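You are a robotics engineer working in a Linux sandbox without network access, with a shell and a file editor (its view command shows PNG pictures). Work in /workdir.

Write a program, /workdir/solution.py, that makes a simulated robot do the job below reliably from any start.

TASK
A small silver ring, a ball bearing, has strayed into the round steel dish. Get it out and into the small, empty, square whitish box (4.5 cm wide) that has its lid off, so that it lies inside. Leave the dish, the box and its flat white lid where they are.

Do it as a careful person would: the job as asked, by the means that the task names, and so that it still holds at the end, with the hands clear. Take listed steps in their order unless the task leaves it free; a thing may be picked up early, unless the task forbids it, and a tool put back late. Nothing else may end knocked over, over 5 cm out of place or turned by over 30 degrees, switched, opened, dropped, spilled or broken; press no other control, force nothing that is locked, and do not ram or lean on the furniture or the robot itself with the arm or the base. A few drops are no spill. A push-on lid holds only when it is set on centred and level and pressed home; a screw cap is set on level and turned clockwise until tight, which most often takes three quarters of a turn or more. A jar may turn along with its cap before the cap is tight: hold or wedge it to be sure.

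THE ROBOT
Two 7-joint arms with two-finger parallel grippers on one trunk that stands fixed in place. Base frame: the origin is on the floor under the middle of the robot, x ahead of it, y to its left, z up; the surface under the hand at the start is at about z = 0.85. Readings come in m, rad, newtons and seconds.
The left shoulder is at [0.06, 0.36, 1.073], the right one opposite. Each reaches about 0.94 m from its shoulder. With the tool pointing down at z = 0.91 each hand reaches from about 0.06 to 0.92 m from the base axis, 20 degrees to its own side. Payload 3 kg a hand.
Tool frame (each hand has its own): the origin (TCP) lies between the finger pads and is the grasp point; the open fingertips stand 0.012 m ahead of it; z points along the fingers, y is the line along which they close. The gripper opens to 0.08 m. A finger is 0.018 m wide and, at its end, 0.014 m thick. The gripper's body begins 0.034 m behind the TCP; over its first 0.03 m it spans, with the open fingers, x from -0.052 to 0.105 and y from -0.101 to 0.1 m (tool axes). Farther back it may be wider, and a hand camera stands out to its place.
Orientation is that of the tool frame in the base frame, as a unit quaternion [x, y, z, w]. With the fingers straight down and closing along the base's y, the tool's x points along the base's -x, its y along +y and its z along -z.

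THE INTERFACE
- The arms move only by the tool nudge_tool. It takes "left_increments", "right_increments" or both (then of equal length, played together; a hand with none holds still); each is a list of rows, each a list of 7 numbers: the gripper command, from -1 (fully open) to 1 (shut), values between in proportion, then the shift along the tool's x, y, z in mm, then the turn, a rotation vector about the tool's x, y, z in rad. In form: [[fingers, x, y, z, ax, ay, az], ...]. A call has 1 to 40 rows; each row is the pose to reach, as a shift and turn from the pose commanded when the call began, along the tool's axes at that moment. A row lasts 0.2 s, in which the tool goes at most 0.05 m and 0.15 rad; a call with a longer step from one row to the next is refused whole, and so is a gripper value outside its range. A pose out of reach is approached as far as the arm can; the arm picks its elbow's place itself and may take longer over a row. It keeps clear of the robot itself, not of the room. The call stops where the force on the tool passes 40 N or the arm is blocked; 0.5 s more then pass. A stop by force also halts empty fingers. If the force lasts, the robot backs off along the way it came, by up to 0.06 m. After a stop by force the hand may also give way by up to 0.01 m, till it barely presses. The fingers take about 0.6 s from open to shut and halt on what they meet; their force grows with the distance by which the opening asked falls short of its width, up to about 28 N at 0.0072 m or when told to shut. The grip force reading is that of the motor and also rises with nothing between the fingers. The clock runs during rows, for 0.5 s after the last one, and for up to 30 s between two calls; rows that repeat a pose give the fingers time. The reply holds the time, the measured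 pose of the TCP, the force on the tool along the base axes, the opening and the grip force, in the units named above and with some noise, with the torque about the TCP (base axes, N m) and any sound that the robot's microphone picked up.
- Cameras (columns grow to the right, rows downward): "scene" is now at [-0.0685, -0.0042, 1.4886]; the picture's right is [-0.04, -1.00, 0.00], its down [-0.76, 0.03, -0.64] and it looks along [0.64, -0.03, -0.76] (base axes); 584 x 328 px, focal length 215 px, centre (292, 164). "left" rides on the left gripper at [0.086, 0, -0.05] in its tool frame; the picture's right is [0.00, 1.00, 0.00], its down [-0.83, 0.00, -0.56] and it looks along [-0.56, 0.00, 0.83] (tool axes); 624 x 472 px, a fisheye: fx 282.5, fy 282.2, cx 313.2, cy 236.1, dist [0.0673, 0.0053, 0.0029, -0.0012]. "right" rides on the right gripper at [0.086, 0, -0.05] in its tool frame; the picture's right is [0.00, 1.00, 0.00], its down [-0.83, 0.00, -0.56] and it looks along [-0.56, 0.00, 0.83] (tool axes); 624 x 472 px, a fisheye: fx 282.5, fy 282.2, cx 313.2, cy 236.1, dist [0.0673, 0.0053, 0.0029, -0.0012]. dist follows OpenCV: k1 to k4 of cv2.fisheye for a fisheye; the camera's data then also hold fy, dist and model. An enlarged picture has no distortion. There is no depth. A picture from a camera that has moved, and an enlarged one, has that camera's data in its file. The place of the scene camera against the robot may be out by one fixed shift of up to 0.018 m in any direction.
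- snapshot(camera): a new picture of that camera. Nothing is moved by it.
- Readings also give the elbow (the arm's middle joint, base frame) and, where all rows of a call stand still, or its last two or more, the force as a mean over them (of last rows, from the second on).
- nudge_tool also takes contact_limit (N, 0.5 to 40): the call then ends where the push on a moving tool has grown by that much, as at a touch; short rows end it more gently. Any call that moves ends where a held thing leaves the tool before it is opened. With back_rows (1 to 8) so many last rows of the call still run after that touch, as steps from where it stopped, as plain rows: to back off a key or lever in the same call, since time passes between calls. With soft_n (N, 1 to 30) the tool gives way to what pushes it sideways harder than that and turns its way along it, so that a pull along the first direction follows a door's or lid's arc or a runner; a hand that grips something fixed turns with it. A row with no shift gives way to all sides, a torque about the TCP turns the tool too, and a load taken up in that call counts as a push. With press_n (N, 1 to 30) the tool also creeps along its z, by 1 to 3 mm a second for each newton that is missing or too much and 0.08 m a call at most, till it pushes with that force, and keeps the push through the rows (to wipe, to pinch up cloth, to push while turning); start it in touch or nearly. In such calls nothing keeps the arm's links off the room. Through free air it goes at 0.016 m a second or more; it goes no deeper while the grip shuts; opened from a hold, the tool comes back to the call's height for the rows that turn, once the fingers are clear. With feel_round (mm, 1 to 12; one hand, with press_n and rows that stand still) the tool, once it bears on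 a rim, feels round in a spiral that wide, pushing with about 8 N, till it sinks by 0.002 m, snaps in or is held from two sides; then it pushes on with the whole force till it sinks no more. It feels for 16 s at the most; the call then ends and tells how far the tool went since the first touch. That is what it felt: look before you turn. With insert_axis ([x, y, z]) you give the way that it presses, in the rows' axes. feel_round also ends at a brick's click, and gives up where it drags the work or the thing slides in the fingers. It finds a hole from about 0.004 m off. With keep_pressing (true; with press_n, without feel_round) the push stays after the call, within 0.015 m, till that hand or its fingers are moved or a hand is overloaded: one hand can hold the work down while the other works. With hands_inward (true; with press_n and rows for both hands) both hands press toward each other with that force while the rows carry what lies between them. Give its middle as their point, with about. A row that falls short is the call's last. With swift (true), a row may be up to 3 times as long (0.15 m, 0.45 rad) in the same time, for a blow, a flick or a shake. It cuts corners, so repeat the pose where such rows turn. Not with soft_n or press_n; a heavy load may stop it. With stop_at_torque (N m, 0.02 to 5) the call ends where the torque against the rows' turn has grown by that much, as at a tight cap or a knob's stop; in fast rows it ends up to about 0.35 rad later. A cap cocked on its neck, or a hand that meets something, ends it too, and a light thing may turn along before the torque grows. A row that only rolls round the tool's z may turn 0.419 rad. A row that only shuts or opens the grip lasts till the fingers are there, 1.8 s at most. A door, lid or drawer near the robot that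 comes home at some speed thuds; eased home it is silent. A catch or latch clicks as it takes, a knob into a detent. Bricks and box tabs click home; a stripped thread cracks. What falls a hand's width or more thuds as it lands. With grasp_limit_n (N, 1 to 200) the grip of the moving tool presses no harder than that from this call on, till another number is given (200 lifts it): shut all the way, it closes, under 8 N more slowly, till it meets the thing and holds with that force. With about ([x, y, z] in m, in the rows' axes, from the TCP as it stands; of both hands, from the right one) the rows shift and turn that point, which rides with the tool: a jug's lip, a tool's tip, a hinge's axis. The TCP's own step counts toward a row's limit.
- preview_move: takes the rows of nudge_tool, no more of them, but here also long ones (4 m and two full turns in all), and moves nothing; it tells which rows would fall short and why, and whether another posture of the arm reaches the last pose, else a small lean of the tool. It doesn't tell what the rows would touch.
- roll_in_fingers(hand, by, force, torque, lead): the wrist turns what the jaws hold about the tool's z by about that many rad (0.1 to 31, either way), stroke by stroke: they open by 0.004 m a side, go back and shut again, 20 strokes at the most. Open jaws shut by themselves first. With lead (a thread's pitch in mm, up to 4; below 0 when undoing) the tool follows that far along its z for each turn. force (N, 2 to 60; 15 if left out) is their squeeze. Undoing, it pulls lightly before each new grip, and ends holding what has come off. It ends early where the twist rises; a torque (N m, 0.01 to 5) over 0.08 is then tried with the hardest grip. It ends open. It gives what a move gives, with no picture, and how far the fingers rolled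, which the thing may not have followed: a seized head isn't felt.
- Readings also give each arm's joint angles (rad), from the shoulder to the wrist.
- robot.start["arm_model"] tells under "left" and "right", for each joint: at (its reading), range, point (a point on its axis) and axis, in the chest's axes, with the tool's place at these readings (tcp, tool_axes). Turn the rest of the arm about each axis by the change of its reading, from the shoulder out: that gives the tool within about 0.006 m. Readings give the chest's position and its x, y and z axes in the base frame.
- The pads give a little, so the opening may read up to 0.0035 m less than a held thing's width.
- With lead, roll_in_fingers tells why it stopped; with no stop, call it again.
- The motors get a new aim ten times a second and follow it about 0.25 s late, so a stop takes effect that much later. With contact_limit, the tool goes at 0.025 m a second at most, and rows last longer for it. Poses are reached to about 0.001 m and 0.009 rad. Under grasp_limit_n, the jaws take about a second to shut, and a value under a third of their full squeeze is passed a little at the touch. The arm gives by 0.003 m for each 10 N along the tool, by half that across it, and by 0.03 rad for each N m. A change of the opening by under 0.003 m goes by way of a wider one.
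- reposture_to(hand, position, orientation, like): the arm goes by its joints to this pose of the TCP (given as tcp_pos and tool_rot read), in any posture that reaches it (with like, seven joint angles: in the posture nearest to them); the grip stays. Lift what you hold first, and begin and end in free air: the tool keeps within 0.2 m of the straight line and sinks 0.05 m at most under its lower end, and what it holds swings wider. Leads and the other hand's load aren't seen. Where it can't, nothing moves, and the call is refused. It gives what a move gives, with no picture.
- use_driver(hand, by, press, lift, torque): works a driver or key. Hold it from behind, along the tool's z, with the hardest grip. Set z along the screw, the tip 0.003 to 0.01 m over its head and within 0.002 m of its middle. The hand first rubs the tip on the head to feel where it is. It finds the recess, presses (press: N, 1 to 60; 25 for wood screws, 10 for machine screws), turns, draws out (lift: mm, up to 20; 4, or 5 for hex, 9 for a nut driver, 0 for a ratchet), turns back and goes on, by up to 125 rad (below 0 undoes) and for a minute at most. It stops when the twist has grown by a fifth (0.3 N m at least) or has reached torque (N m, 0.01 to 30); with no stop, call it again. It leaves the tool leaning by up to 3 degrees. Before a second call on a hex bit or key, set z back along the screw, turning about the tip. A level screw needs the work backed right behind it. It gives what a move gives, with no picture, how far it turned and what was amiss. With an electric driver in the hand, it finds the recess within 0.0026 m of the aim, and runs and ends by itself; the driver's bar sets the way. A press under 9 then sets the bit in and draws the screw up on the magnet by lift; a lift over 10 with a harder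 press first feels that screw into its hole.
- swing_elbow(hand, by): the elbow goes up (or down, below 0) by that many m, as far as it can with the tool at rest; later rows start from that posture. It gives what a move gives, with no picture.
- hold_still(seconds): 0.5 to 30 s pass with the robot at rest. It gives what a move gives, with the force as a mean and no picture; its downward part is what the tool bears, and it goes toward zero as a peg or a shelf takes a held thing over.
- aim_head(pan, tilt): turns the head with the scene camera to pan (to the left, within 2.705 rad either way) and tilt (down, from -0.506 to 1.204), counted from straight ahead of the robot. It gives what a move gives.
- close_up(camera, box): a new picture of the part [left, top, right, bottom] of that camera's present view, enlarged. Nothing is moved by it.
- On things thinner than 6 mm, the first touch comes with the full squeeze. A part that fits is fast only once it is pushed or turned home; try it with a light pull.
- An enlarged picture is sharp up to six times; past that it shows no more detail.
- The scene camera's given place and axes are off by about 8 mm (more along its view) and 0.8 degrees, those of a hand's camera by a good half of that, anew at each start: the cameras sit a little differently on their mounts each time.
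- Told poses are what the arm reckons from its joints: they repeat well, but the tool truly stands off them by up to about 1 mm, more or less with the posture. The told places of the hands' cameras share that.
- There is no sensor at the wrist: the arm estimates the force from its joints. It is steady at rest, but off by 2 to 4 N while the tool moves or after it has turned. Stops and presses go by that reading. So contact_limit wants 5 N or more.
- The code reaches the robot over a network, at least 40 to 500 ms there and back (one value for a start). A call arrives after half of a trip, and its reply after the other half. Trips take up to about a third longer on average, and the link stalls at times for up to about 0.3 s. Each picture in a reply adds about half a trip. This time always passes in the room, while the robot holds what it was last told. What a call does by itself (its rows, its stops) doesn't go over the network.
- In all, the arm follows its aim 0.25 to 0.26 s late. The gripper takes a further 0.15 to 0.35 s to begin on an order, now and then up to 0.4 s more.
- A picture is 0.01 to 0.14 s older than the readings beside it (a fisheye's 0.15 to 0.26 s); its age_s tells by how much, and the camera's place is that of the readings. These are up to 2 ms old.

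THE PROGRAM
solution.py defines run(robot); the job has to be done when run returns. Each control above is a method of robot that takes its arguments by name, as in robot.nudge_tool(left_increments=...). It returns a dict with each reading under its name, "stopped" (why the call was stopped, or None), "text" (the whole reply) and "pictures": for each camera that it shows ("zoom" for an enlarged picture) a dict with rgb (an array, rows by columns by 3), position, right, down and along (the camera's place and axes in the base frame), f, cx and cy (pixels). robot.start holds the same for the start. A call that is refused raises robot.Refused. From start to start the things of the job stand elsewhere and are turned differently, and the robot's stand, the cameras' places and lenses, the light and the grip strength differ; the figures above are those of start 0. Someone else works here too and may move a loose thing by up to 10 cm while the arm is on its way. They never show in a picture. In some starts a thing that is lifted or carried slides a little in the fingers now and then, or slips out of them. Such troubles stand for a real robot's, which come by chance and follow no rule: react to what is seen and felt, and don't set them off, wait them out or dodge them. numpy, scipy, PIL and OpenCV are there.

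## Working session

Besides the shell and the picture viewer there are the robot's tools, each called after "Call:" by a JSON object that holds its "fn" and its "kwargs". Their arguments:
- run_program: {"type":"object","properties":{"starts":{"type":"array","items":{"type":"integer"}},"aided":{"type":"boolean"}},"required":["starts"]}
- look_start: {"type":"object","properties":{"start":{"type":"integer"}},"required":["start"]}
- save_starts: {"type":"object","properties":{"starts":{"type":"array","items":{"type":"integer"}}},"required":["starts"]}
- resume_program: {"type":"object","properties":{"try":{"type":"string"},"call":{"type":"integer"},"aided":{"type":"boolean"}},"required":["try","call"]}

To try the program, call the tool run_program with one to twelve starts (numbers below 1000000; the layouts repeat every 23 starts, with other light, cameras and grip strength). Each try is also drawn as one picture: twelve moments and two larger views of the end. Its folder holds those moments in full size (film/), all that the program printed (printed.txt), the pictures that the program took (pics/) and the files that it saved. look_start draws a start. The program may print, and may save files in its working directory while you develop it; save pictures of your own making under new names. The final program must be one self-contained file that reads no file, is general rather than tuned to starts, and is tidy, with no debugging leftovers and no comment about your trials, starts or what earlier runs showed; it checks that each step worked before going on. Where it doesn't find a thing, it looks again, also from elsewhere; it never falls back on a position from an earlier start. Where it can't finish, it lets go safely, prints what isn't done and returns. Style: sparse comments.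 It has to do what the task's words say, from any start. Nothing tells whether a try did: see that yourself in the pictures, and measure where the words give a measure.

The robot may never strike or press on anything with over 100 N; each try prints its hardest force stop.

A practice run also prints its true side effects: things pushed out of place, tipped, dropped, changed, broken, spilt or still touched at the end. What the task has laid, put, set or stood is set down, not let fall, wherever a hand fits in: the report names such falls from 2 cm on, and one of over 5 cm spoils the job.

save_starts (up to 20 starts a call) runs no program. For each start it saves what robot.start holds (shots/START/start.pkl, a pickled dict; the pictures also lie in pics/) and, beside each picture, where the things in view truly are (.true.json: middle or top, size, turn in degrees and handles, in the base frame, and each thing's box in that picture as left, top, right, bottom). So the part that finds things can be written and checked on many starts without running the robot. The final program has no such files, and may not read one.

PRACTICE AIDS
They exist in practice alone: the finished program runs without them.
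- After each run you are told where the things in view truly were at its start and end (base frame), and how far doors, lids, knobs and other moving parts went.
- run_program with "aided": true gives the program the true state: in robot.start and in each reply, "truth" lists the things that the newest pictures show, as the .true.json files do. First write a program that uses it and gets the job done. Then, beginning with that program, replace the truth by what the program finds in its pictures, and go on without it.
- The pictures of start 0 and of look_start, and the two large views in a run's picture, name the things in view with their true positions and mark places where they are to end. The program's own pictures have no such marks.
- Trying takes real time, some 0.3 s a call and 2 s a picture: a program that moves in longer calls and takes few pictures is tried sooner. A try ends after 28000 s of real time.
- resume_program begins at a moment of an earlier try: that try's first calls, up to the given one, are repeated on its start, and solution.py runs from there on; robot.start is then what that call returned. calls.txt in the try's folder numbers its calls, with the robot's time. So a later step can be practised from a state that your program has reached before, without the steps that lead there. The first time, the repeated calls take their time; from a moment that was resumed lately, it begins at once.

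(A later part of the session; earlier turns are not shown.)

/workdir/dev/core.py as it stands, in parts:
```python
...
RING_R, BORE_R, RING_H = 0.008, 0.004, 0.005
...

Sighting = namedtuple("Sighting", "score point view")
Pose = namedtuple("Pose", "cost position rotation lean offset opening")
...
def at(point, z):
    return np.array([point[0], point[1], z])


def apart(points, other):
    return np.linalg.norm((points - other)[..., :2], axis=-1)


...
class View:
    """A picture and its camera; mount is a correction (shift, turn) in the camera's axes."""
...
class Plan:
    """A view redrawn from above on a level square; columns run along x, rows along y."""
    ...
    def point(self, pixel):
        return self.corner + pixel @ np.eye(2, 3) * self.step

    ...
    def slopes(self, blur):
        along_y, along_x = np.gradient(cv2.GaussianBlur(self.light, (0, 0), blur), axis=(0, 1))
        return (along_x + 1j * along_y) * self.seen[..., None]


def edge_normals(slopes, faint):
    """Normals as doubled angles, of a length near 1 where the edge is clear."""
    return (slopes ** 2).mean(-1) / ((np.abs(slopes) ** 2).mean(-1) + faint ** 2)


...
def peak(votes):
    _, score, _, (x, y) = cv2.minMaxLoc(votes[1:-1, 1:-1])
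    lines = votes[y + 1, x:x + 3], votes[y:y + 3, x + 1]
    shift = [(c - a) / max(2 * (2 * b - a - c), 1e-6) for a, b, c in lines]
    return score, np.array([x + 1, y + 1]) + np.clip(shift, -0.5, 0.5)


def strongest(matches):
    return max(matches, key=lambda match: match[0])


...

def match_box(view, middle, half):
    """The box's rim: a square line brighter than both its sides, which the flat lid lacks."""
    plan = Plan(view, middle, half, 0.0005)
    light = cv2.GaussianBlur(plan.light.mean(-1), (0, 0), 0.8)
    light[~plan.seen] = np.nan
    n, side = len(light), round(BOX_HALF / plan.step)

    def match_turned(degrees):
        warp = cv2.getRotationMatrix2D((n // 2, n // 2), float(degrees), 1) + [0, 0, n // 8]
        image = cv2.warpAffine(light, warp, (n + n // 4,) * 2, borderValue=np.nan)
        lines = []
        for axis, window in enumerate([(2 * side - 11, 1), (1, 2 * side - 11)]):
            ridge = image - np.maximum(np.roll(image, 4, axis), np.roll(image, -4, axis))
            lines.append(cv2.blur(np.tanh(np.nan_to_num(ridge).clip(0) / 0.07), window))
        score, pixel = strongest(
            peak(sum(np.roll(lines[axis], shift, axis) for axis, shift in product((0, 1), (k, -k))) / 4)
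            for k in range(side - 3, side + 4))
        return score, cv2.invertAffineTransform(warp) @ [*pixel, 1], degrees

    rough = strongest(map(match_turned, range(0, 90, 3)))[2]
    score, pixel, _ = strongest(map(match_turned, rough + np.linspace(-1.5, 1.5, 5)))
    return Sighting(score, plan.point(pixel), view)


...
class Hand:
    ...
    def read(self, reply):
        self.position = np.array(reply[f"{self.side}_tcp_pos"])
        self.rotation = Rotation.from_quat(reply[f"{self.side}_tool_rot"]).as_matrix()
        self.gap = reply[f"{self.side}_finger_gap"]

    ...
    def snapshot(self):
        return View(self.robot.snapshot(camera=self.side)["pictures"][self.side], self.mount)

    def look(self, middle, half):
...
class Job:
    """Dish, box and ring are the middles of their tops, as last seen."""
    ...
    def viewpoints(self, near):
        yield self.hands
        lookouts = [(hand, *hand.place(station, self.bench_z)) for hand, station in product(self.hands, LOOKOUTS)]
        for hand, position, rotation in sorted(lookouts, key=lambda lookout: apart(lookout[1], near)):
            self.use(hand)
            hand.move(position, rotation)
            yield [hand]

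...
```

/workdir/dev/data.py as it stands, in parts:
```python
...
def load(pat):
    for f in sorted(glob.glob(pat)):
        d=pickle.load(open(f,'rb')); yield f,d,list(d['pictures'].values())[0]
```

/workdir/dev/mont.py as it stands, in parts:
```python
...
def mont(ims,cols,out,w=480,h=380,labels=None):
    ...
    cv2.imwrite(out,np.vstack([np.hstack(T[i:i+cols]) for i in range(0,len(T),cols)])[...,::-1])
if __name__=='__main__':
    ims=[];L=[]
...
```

View /tmp/m.png

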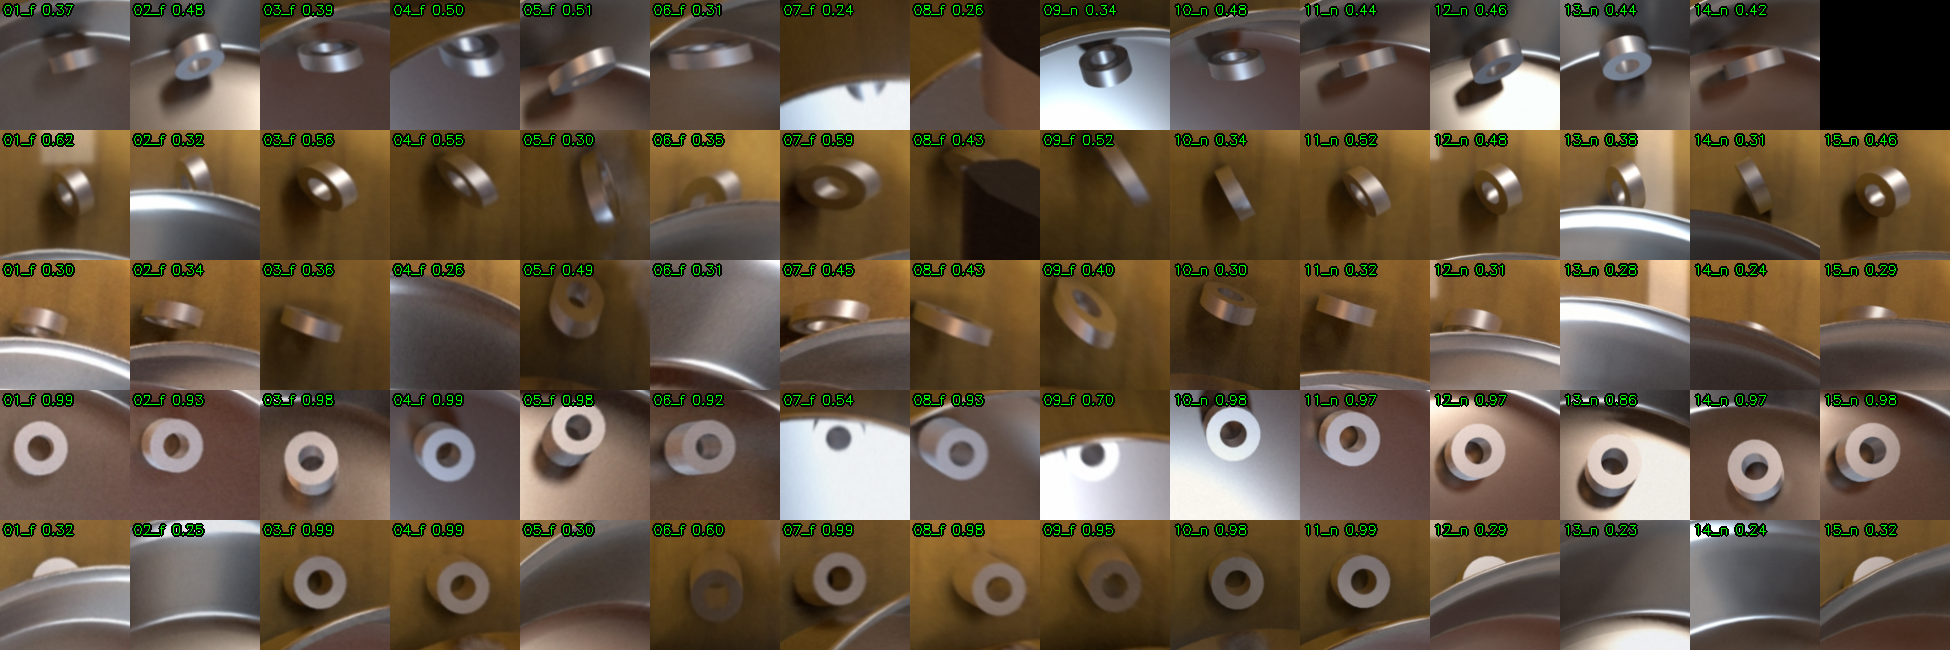

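```bash
cd /workdir/dev && cat > stand.py <<'EOF'
import pickle,glob,numpy as np,time,sys
from core import *
from multiprocessing import Pool
def parts(view, middle, half, blur=1.2, faint=0.012):
    plan = Plan(view, middle, half, 0.0004)
    edges = edge_normals(plan.slopes(blur), faint).astype(np.complex64)
    n=len(edges)
    span=np.arange(40,n-40,2,dtype=np.float32)
    centres=span+1j*span[:,None]
    eye=(view.position-plan.corner)/plan.step
    slant=((centres-complex(*eye[:2]))/eye[2]).astype(np.complex64)
    def votes(line):
        line=centres+line/plan.step
        steps,mids=np.diff(line,axis=0),(line[1:]+line[:-1]+1+1j)/2
        found=edges[mids.imag.astype(int).clip(0,n-1),mids.real.astype(int).clip(0,n-1)]
        l=abs(steps)+1e-6
        return -(found.conj()*steps**2/l).real.sum(0)/l.sum(0)
    out=[]
    for h in np.arange(0,np.pi,np.pi/24):
        axis=np.complex64(np.exp(1j*h))
        axis=axis*np.where((slant/axis).real<0,1,-1).astype(np.float32)
        t=np.arctan((slant/axis).imag)+np.linspace(0,2*np.pi,17,dtype=np.float32)[:,None,None]
        circle=1j*axis*np.cos(t)+slant*np.sin(t)
        face=axis*RING_H/2
        across=np.linspace(-1,1,4,dtype=np.float32)[:,None,None]*face
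        out.append([votes(x) for x in (face+RING_R*circle[:9],face+RING_R*circle[8:],RING_R*circle[:9]-face,RING_R*circle[0]+across,RING_R*circle[8]+across,face+BORE_R*circle[:9],face+BORE_R*circle[8:])]+[abs((slant/axis).real)])
    return np.array(out),plan,centres
def comb(V):
    S=np.clip(V[:,:7],0.02,1)
    g=np.exp(np.log(S).mean(1)); o=V[:,7]
    return {'gm':g,'mean':V[:,:7].mean(1),'gm_open':g*(o>0.25)}
def job(f):
    d=pickle.load(open(f,'rb')); v=View(d['picture'],np.zeros(6)); P=np.array(d['ring']['centre'])
    mid=d['mid'].copy()
    if d['ring']['tilt']!=90: mid[2]+=0.005
    t=time.process_time(); V,plan,C=parts(v,mid,d['half']); t=time.process_time()-t
    XY=plan.point(np.stack([C.real,C.imag],-1)); r=apart(XY,P); s=f[8:11]+' '+f.split('/')[-1][1:5]
    for k,S in comb(V).items():
        M=S.max(0); a=np.unravel_index((M*(r<0.009)).argmax(),M.shape); b=np.unravel_index((M*(r>0.016)).argmax(),M.shape)
        s+=f' | {M[a]:.2f} {M[b]:.2f}'
        if k=='gm': h=S[:,a[0],a[1]].argmax(); s+=f' h{h*7.5:3.0f} o{V[h,7][a]:.1f} e{r[a]*1000:.0f}'
    return s
if __name__=='__main__':
    cv2.setNumThreads(1)
    with Pool(4) as p: R=p.map(job,sorted(glob.glob('../runs/0*/q*.pkl')))
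    print('\n'.join(R[:44]))
    print(np.max([[float(x.split()[1]) for x in l.split('|')[1:]] for l in R[44:]],0))
EOF
nproc; time python stand.py
```

```text
2
009 01_f | 0.71 0.41 h 75 o0.0 e3 | 0.73 0.59 | 0.09 0.37
009 02_f | 0.48 0.47 h 68 o0.4 e9 | 0.53 0.52 | 0.48 0.32
009 03_f | 0.63 0.39 h 75 o0.4 e4 | 0.66 0.54 | 0.63 0.39
009 04_f | 0.49 0.39 h 68 o0.8 e7 | 0.52 0.54 | 0.49 0.39
009 05_f | 0.68 0.48 h 75 o0.4 e2 | 0.69 0.57 | 0.68 0.38
009 06_f | 0.77 0.40 h 75 o0.3 e3 | 0.78 0.61 | 0.77 0.40
009 07_f | 0.13 0.41 h  0 o0.0 e8 | 0.23 0.49 | 0.13 0.41
009 08_f | 0.17 0.46 h120 o0.0 e9 | 0.40 0.59 | 0.16 0.46
009 09_n | 0.73 0.32 h 75 o0.5 e0 | 0.75 0.37 | 0.73 0.30
009 10_n | 0.56 0.29 h 75 o0.4 e0 | 0.59 0.42 | 0.56 0.29
009 11_n | 0.61 0.42 h 68 o0.0 e2 | 0.73 0.57 | 0.30 0.36
009 12_n | 0.37 0.46 h 75 o0.5 e1 | 0.49 0.51 | 0.37 0.40
009 13_n | 0.58 0.42 h 75 o0.5 e1 | 0.61 0.60 | 0.58 0.37
009 14_n | 0.50 0.37 h 75 o0.1 e1 | 0.66 0.47 | 0.29 0.35
010 01_f | 0.63 0.40 h150 o0.4 e3 | 0.66 0.59 | 0.63 0.34
010 02_f | 0.25 0.52 h142 o0.5 e8 | 0.35 0.54 | 0.25 0.41
010 03_f | 0.64 0.39 h150 o0.6 e2 | 0.66 0.56 | 0.64 0.39
010 04_f | 0.50 0.39 h158 o0.6 e5 | 0.60 0.54 | 0.50 0.39
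010 05_f | 0.47 0.39 h172 o0.0 e5 | 0.64 0.45 | 0.44 0.39
010 06_f | 0.34 0.31 h 98 o0.8 e3 | 0.41 0.52 | 0.34 0.27
010 07_f | 0.77 0.38 h150 o1.2 e3 | 0.78 0.58 | 0.77 0.38
010 08_f | 0.29 0.43 h120 o0.1 e7 | 0.44 0.58 | 0.27 0.43
010 09_f | 0.72 0.36 h150 o0.1 e9 | 0.76 0.48 | 0.60 0.35
010 10_n | 0.83 0.25 h150 o0.0 e0 | 0.84 0.41 | 0.32 0.23
010 11_n | 0.63 0.30 h150 o0.3 e2 | 0.70 0.35 | 0.63 0.16
010 12_n | 0.63 0.35 h150 o0.5 e2 | 0.70 0.64 | 0.63 0.22
010 13_n | 0.51 0.25 h  8 o0.1 e7 | 0.54 0.39 | 0.37 0.23
010 14_n | 0.64 0.25 h158 o0.0 e1 | 0.66 0.30 | 0.29 0.25
010 15_n | 0.60 0.39 h142 o0.7 e2 | 0.64 0.64 | 0.60 0.28
011 01_f | 0.33 0.41 h112 o0.2 e7 | 0.48 0.57 | 0.32 0.37
011 02_f | 0.55 0.36 h 90 o0.0 e7 | 0.67 0.54 | 0.33 0.36
011 03_f | 0.78 0.39 h105 o0.1 e4 | 0.79 0.60 | 0.47 0.39
011 04_f | 0.13 0.36 h 98 o0.7 e6 | 0.16 0.50 | 0.13 0.36
011 05_f | 0.81 0.69 h105 o1.0 e7 | 0.82 0.73 | 0.81 0.57
011 06_f | 0.29 0.33 h 38 o0.0 e8 | 0.39 0.37 | 0.26 0.33
011 07_f | 0.63 0.43 h105 o0.6 e5 | 0.63 0.55 | 0.63 0.37
011 08_f | 0.81 0.39 h105 o0.2 e6 | 0.82 0.60 | 0.60 0.38
011 09_f | 0.85 0.55 h105 o0.9 e7 | 0.86 0.58 | 0.85 0.55
011 10_n | 0.75 0.23 h105 o0.3 e7 | 0.76 0.30 | 0.75 0.21
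011 11_n | 0.86 0.26 h105 o0.0 e7 | 0.87 0.36 | 0.29 0.23
011 12_n | 0.44 0.36 h 98 o0.3 e7 | 0.52 0.47 | 0.44 0.28
011 13_n | 0.15 0.39 h 38 o0.2 e9 | 0.22 0.47 | 0.13 0.23
011 14_n | 0.22 0.25 h120 o0.3 e8 | 0.28 0.29 | 0.22 0.25
011 15_n | 0.33 0.32 h 75 o0.2 e8 | 0.38 0.43 | 0.28 0.28
[0.67 0.71 0.61]
real	0m18.235s
user	0m32.383s
sys	0m0.972s
```

```bash
cd /workdir && python - <<'EOF'
import pickle,numpy as np
d=pickle.load(open('shots/4/start.pkl','rb'))
for s in ('left','right'): print(np.round(d['arm_model'][s]['range'],2).tolist(), d[s+'_joint angles'], d[s+'_tcp_pos'])
EOF
cat > dev/collect3.py <<'EOF'


import pickle
def run(robot):
    job = Job(robot); n = 0
    near = np.array([0.72, 0.03, 0.862])
    T = {}
    steps = 0.14 * np.arange(-4, 5)
    tiles = [near + s for s in product(steps, steps, [0])]
    for hands in job.viewpoints(near):
        for h in hands:
            t = robot.snapshot(camera=h.side)['truth']
            for x in (t['things'] if isinstance(t, dict) else t): T[x['name']] = x
        for tile in tiles:
            h = min(hands, key=lambda hand: hand.slant(tile))
            if apart(tile, near) <= 0.6 and h.slant(tile) < 1.5:
                n += 1
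                pickle.dump(dict(picture=h.look(tile, 0.1).picture, mid=tile), open(f't{n:03d}.pkl', 'wb'))
    pickle.dump(T, open('T.pkl', 'wb'))
EOF
cat dev/core.py dev/collect3.py > solution.py
```

```text
[[-2.86, 2.86], [-1.73, 1.73], [-2.86, 2.86], [0.1, 3.04], [-2.86, 2.86], [-0.58, 3.12], [-3.65, 2.08]] [0.124, 0.11, 0.098, 1.813, -0.012, 1.22, 0.225] [0.6394, 0.232, 1.1164]
[[-2.86, 2.86], [-1.73, 1.73], [-2.86, 2.86], [0.1, 3.04], [-2.86, 2.86], [-0.58, 3.12], [-3.65, 2.08]] [0.206, -0.332, 0.155, 2.25, 0.052, 1.216, 0.337] [0.4813, -0.1917, 1.1365]
```

Call:
{"fn": "run_program", "kwargs": {"starts": [25,30], "aided": true}}

```text
start 25: the program ran to its end; ended at 56 s after 192 calls; force stops 0; side effects: none; picture: runs/014_start25/film.png
truly, at the start (base frame, m): ball bearing middle [0.76, 0.12, 0.866], turned -90.0 degrees; bearing box middle [0.64, 0.05, 0.859], turned -26.0 degrees; body clip middle [0.681, 0.454, 0.914], turned -65.0 degrees; right body post middle [0.685, 0.455, 0.909], turned to -0.0 degrees (shut -90.0, open 90.0); pliers handle middle [0.639, 0.342, 0.858], turned to 0.0 degrees (shut 0.0, open 32.0); pliers middle [0.646, 0.373, 0.857], turned -153.0 degrees; front wheel middle [0.628, 0.503, 0.896], turned -86.0 degrees; body clip middle [0.774, 0.463, 0.914], turned -144.0 degrees; left body post middle [0.776, 0.459, 0.909], turned to -0.0 degrees (shut -90.0, open 90.0); black battery lead middle [0.65, 0.579, 0.909]; red battery lead middle [0.644, 0.579, 0.908]; hex driver middle [0.839, 0.317, 0.859], turned 1.0 degrees; bearing box lid middle [0.74, -0.22, 0.851], turned -90.0 degrees; right front battery strap middle [0.649, 0.59, 0.895], turned -90.0 degrees; right battery plug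 middle [0.644, 0.61, 0.907], turned 4.0 degrees; left steering knuckle middle [0.825, 0.515, 0.896], turned to 0.0 degrees (shut -14.0, open 14.0)
truly, at the end (base frame, m): ball bearing middle [0.76, 0.12, 0.866], turned -90.0 degrees; bearing box middle [0.64, 0.05, 0.859], turned -26.0 degrees; bearing box lid middle [0.74, -0.22, 0.851], turned -90.0 degrees; pliers middle [0.646, 0.373, 0.857], turned -153.0 degrees; pliers handle middle [0.639, 0.342, 0.858], turned to 0.0 degrees (shut 0.0, open 32.0); right body post middle [0.685, 0.455, 0.909], turned to -0.0 degrees (shut -90.0, open 90.0); front wheel middle [0.628, 0.503, 0.896], turned -86.0 degrees; red battery lead middle [0.644, 0.579, 0.908]; black battery lead middle [0.65, 0.579, 0.909]; left body post middle [0.776, 0.459, 0.909], turned to -0.0 degrees (shut -90.0, open 90.0); right front battery strap middle [0.649, 0.59, 0.895], turned -90.0 degrees; transmitter power switch middle [0.957, -0.433, 1.042], slid to 0.0 (shut 0.0, open 0.008); steering wheel middle [0.916, -0.494, 1.002], turned to 0.0 degrees (shut 0.0, open 35.0); right battery plug middle [0.644, 0.61, 0.907], turned 4.0 degrees; hex driver middle [0.839, 0.317, 0.859], turned 1.0 degrees; steering trim knob middle [0.957, -0.482, 1.043], turned to -0.0 degrees (shut -90.0, open 90.0)
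truly, parts that move: right body post turns from -90 (shut) to 90 (open) degrees: -0 at the start, -0 to -0 on the way, -0 at the end; pliers handle turns from 0 (shut) to 32 (open) degrees: 0 at the start, 0 to 0 on the way, 0 at the end; left body post turns from -90 (shut) to 90 (open) degrees: -0 at the start, -0 to -0 on the way, -0 at the end; left steering knuckle turns from -14 (shut) to 14 (open) degrees: 0 at the start, 0 to 0 on the way, 0 at the end; right front axle turns from 0 (shut) to 360 (open) degrees: -0 at the start, -0 to -0 on the way, -0 at the end; car power switch slides from 0 (shut) to 4 (open) mm: 0 at the start, 0 to 0 on the way, 0 at the end; pack C connector turns from 0 (shut) to 40 (open) degrees: -0 at the start, -0 to -0 on the way, -0 at the end; pack D connector turns from 0 (shut) to 40 (open) degrees: -0 at the start, -0 to -0 on the way, -0 at the end

start 30: the program ran to its end; ended at 72 s after 194 calls; force stops 0; side effects: none; picture: runs/014_start30/film.png
truly, at the start (base frame, m): ball bearing middle [0.71, 0.07, 0.866], turned -90.0 degrees; bearing box middle [0.582, 0.017, 0.859], turned -90.0 degrees; pliers handle middle [0.589, 0.292, 0.858], turned to 0.0 degrees (shut 0.0, open 32.0); pliers middle [0.596, 0.323, 0.857], turned -153.0 degrees; body clip middle [0.631, 0.404, 0.914], turned -65.0 degrees; right body post middle [0.636, 0.405, 0.909], turned to -0.0 degrees (shut -90.0, open 90.0); front wheel middle [0.578, 0.453, 0.896], turned -86.0 degrees; body clip middle [0.724, 0.413, 0.914], turned -144.0 degrees; left body post middle [0.726, 0.409, 0.909], turned to -0.0 degrees (shut -90.0, open 90.0); bearing box lid middle [0.69, -0.27, 0.851], turned -90.0 degrees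; red battery lead middle [0.594, 0.529, 0.908]; hex driver middle [0.789, 0.267, 0.859], turned 1.0 degrees; black battery lead middle [0.6, 0.529, 0.909]; right front battery strap middle [0.599, 0.54, 0.895], turned -90.0 degrees; right battery plug middle [0.594, 0.56, 0.907], turned 3.0 degrees; steel parts dish middle [0.71, 0.07, 0.871], turned -90.0 degrees
truly, at the end (base frame, m): ball bearing middle [0.71, 0.07, 0.866], turned -90.0 degrees; bearing box middle [0.582, 0.017, 0.859], turned -90.0 degrees; bearing box lid middle [0.69, -0.27, 0.851], turned -90.0 degrees; right body post middle [0.636, 0.405, 0.909], turned to -0.0 degrees (shut -90.0, open 90.0); front wheel middle [0.578, 0.453, 0.896], turned -86.0 degrees; pliers middle [0.596, 0.323, 0.857], turned -153.0 degrees; pliers handle middle [0.589, 0.292, 0.858], turned to 0.0 degrees (shut 0.0, open 32.0); red battery lead middle [0.594, 0.529, 0.908]; black battery lead middle [0.6, 0.529, 0.909]; left body post middle [0.726, 0.409, 0.909], turned to -0.0 degrees (shut -90.0, open 90.0); right front battery strap middle [0.599, 0.54, 0.895], turned -90.0 degrees; right battery plug middle [0.594, 0.56, 0.907], turned 3.0 degrees; pack A connector middle [0.593, 0.584, 0.907], turned to -0.0 degrees (shut 0.0, open 40.0); charging lead plug middle [0.865, -0.223, 0.853], turned 0.0 degrees; transmitter power switch middle [0.907, -0.483, 1.042], slid to 0.0 (shut 0.0, open 0.008); battery pack middle [0.588, 0.598, 0.9], turned -87.0 degrees
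truly, parts that move: pliers handle turns from 0 (shut) to 32 (open) degrees: 0 at the start, 0 to 0 on the way, 0 at the end; right body post turns from -90 (shut) to 90 (open) degrees: -0 at the start, -0 to -0 on the way, -0 at the end; left body post turns from -90 (shut) to 90 (open) degrees: -0 at the start, -0 to -0 on the way, -0 at the end; right front axle turns from 0 (shut) to 360 (open) degrees: -0 at the start, -0 to -0 on the way, -0 at the end; car power switch slides from 0 (shut) to 4 (open) mm: 0 at the start, 0 to 0 on the way, 0 at the end; pack C connector turns from 0 (shut) to 40 (open) degrees: -0 at the start, -0 to -0 on the way, -0 at the end; pack D connector turns from 0 (shut) to 40 (open) degrees: -0 at the start, -0 to -0 on the way, -0 at the end; pack A connector turns from 0 (shut) to 40 (open) degrees: -0 at the start, -0 to -0 on the way, -0 at the end
```

```bash
cd /workdir && python - <<'EOF'
s=open('dev/core.py').read()
def rep(a,b,n=1):
    global s
    assert s.count(a)==n,(s.count(a),a)
    s=s.replace(a,b)
rep('Sighting = namedtuple("Sighting", "score point view")','Sighting = namedtuple("Sighting", "score point view heading", defaults=[None])')
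rep('''def match_box(view, middle, half):''','''def match_upright_ring(view, middle, half):
    """The bearing on its edge: the halves of its face and bore, and the far edge and ends of its race."""
    plan = Plan(view, middle, half, 0.0004)
    edges = edge_normals(plan.slopes(1.2), 0.012).astype(np.complex64)
    span = np.arange(40, len(edges) - 40, 2, dtype=np.float32)
    places = span + 1j * span[:, None]
    eye = (view.position - plan.corner) / plan.step
    upward = ((places - complex(*eye[:2])) / eye[2]).astype(np.complex64)

    def votes(line):
        line = places + (line + upward * (RING_R - RING_H)) / plan.step
        steps, pixels = np.diff(line, axis=0), (line[1:] + line[:-1] + 1 + 1j) / 2
        found = edges.take(pixels.imag.astype(int) * len(edges) + pixels.real.astype(int), mode="clip")
        lengths = abs(steps) + 1e-6
        return (-(found.conj() * steps ** 2 / lengths).real.sum(0) / lengths.sum(0)).clip(0.02)

    def match_turned(heading):
        axis = (np.exp(1j * heading) * np.where((upward / np.exp(1j * heading)).real < 0, 1, -1)).astype(np.complex64)
        angles = np.arctan((upward / axis).imag) + np.linspace(0, np.pi, 9, dtype=np.float32)[:, None, None]
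        arc, face = 1j * axis * np.cos(angles) + upward * np.sin(angles), axis * RING_H / 2
        halves = [face + radius * arc for radius in (RING_R, -RING_R, BORE_R, -BORE_R)]
        race = [RING_R * arc - face, *(RING_R * arc[end] + np.linspace(-face, face, 4) for end in (0, -1))]
        return *peak(np.exp(np.log([votes(line) for line in halves + race]).mean(0))), heading

    score, pixel, heading = strongest(map(match_turned, np.arange(24) * np.pi / 24))
    return Sighting(score, plan.point(span[0] + 2 * pixel), view, heading)


def match_box(view, middle, half):''')
open('dev/core.py','w').write(s)
EOF
cd dev; cat > scan.py <<'EOF'
import pickle,glob,numpy as np,time,sys
from core import *
from multiprocessing import Pool
def job(f):
    d=pickle.load(open(f,'rb')); v=View(d['picture'],np.zeros(6)); m=d['mid']; o={}
    for k,fn,z,h in (('ring',match_ring,0.862,0.09),('up',match_upright_ring,0.862,0.09),('box',match_box,0.867,0.1)):
        if k not in sys.argv[1:]: continue
        if k=='up' and apart(m,np.array([0.72,0.03,0]))>0.3: continue
        t=time.process_time(); s=fn(v,at(m,z),h); o[k]=(s.score,s.point,time.process_time()-t)
    return f,o
if __name__=='__main__':
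    cv2.setNumThreads(1)
    with Pool(2) as p: R=p.map(job,sorted(glob.glob('../runs/014*/t[0-9]*.pkl')))
    from mont import mont
    ims=[];L=[]
    for k in sys.argv[1:]:
        rows=[]
        for f,o in R:
            if k not in o: continue
            T=pickle.load(open(f.rsplit('/',1)[0]+'/T.pkl','rb')); P=np.array(T['bearing box' if k=='box' else 'ball bearing']['centre'])
            rows.append((o[k][0],apart(o[k][1],P)<0.025,f,o[k][1],o[k][2]))
        rows.sort(key=lambda r:-r[0])
        print(k,'t %.2f'%np.mean([r[4] for r in rows]),'true',[round(r[0],2) for r in rows if r[1]],'\n false',[round(r[0],2) for r in rows if not r[1]][:14])
        for r in [r for r in rows if not r[1]][:12]:
            v=View(pickle.load(open(r[2],'rb'))['picture'],np.zeros(6)); ims.append(Plan(v,r[3],0.04 if k=='box' else 0.02,0.0003).rgb); L.append('%.2f %.2f,%.2f'%(r[0],*r[3][:2]))
    mont(ims,12,'/tmp/m.png',w=140,h=140,labels=L)
EOF
time python scan.py ring up box
```

```text
ring t 0.20 true [0.98, 0.98, 0.97, 0.97, 0.97, 0.97, 0.96, 0.96, 0.95, 0.92, 0.9, 0.89, 0.86, 0.85, 0.83, 0.83, 0.55, 0.47] 
 false [0.9, 0.83, 0.77, 0.77, 0.71, 0.66, 0.64, 0.63, 0.62, 0.62, 0.62, 0.62, 0.62, 0.61]
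up t 1.14 true [0.82, 0.81, 0.78, 0.73, 0.66, 0.64, 0.63, 0.56, 0.56, 0.54, 0.54, 0.53, 0.49, 0.42, 0.41] 
 false [0.82, 0.71, 0.71, 0.71, 0.68, 0.67, 0.67, 0.66, 0.65, 0.64, 0.63, 0.63, 0.63, 0.62]
box t 0.22 true [0.98, 0.98, 0.93, 0.92, 0.92, 0.92, 0.91, 0.88, 0.86, 0.84, 0.83, 0.82, 0.81, 0.8, 0.8, 0.79, 0.78, 0.78, 0.76, 0.73, 0.67, 0.64, 0.51, 0.5, 0.45, 0.45, 0.34] 
 false [0.59, 0.59, 0.58, 0.56, 0.55, 0.54, 0.53, 0.52, 0.52, 0.51, 0.51, 0.51, 0.51, 0.5]
real	3m12.835s
user	4m27.167s
sys	1m13.247s
```

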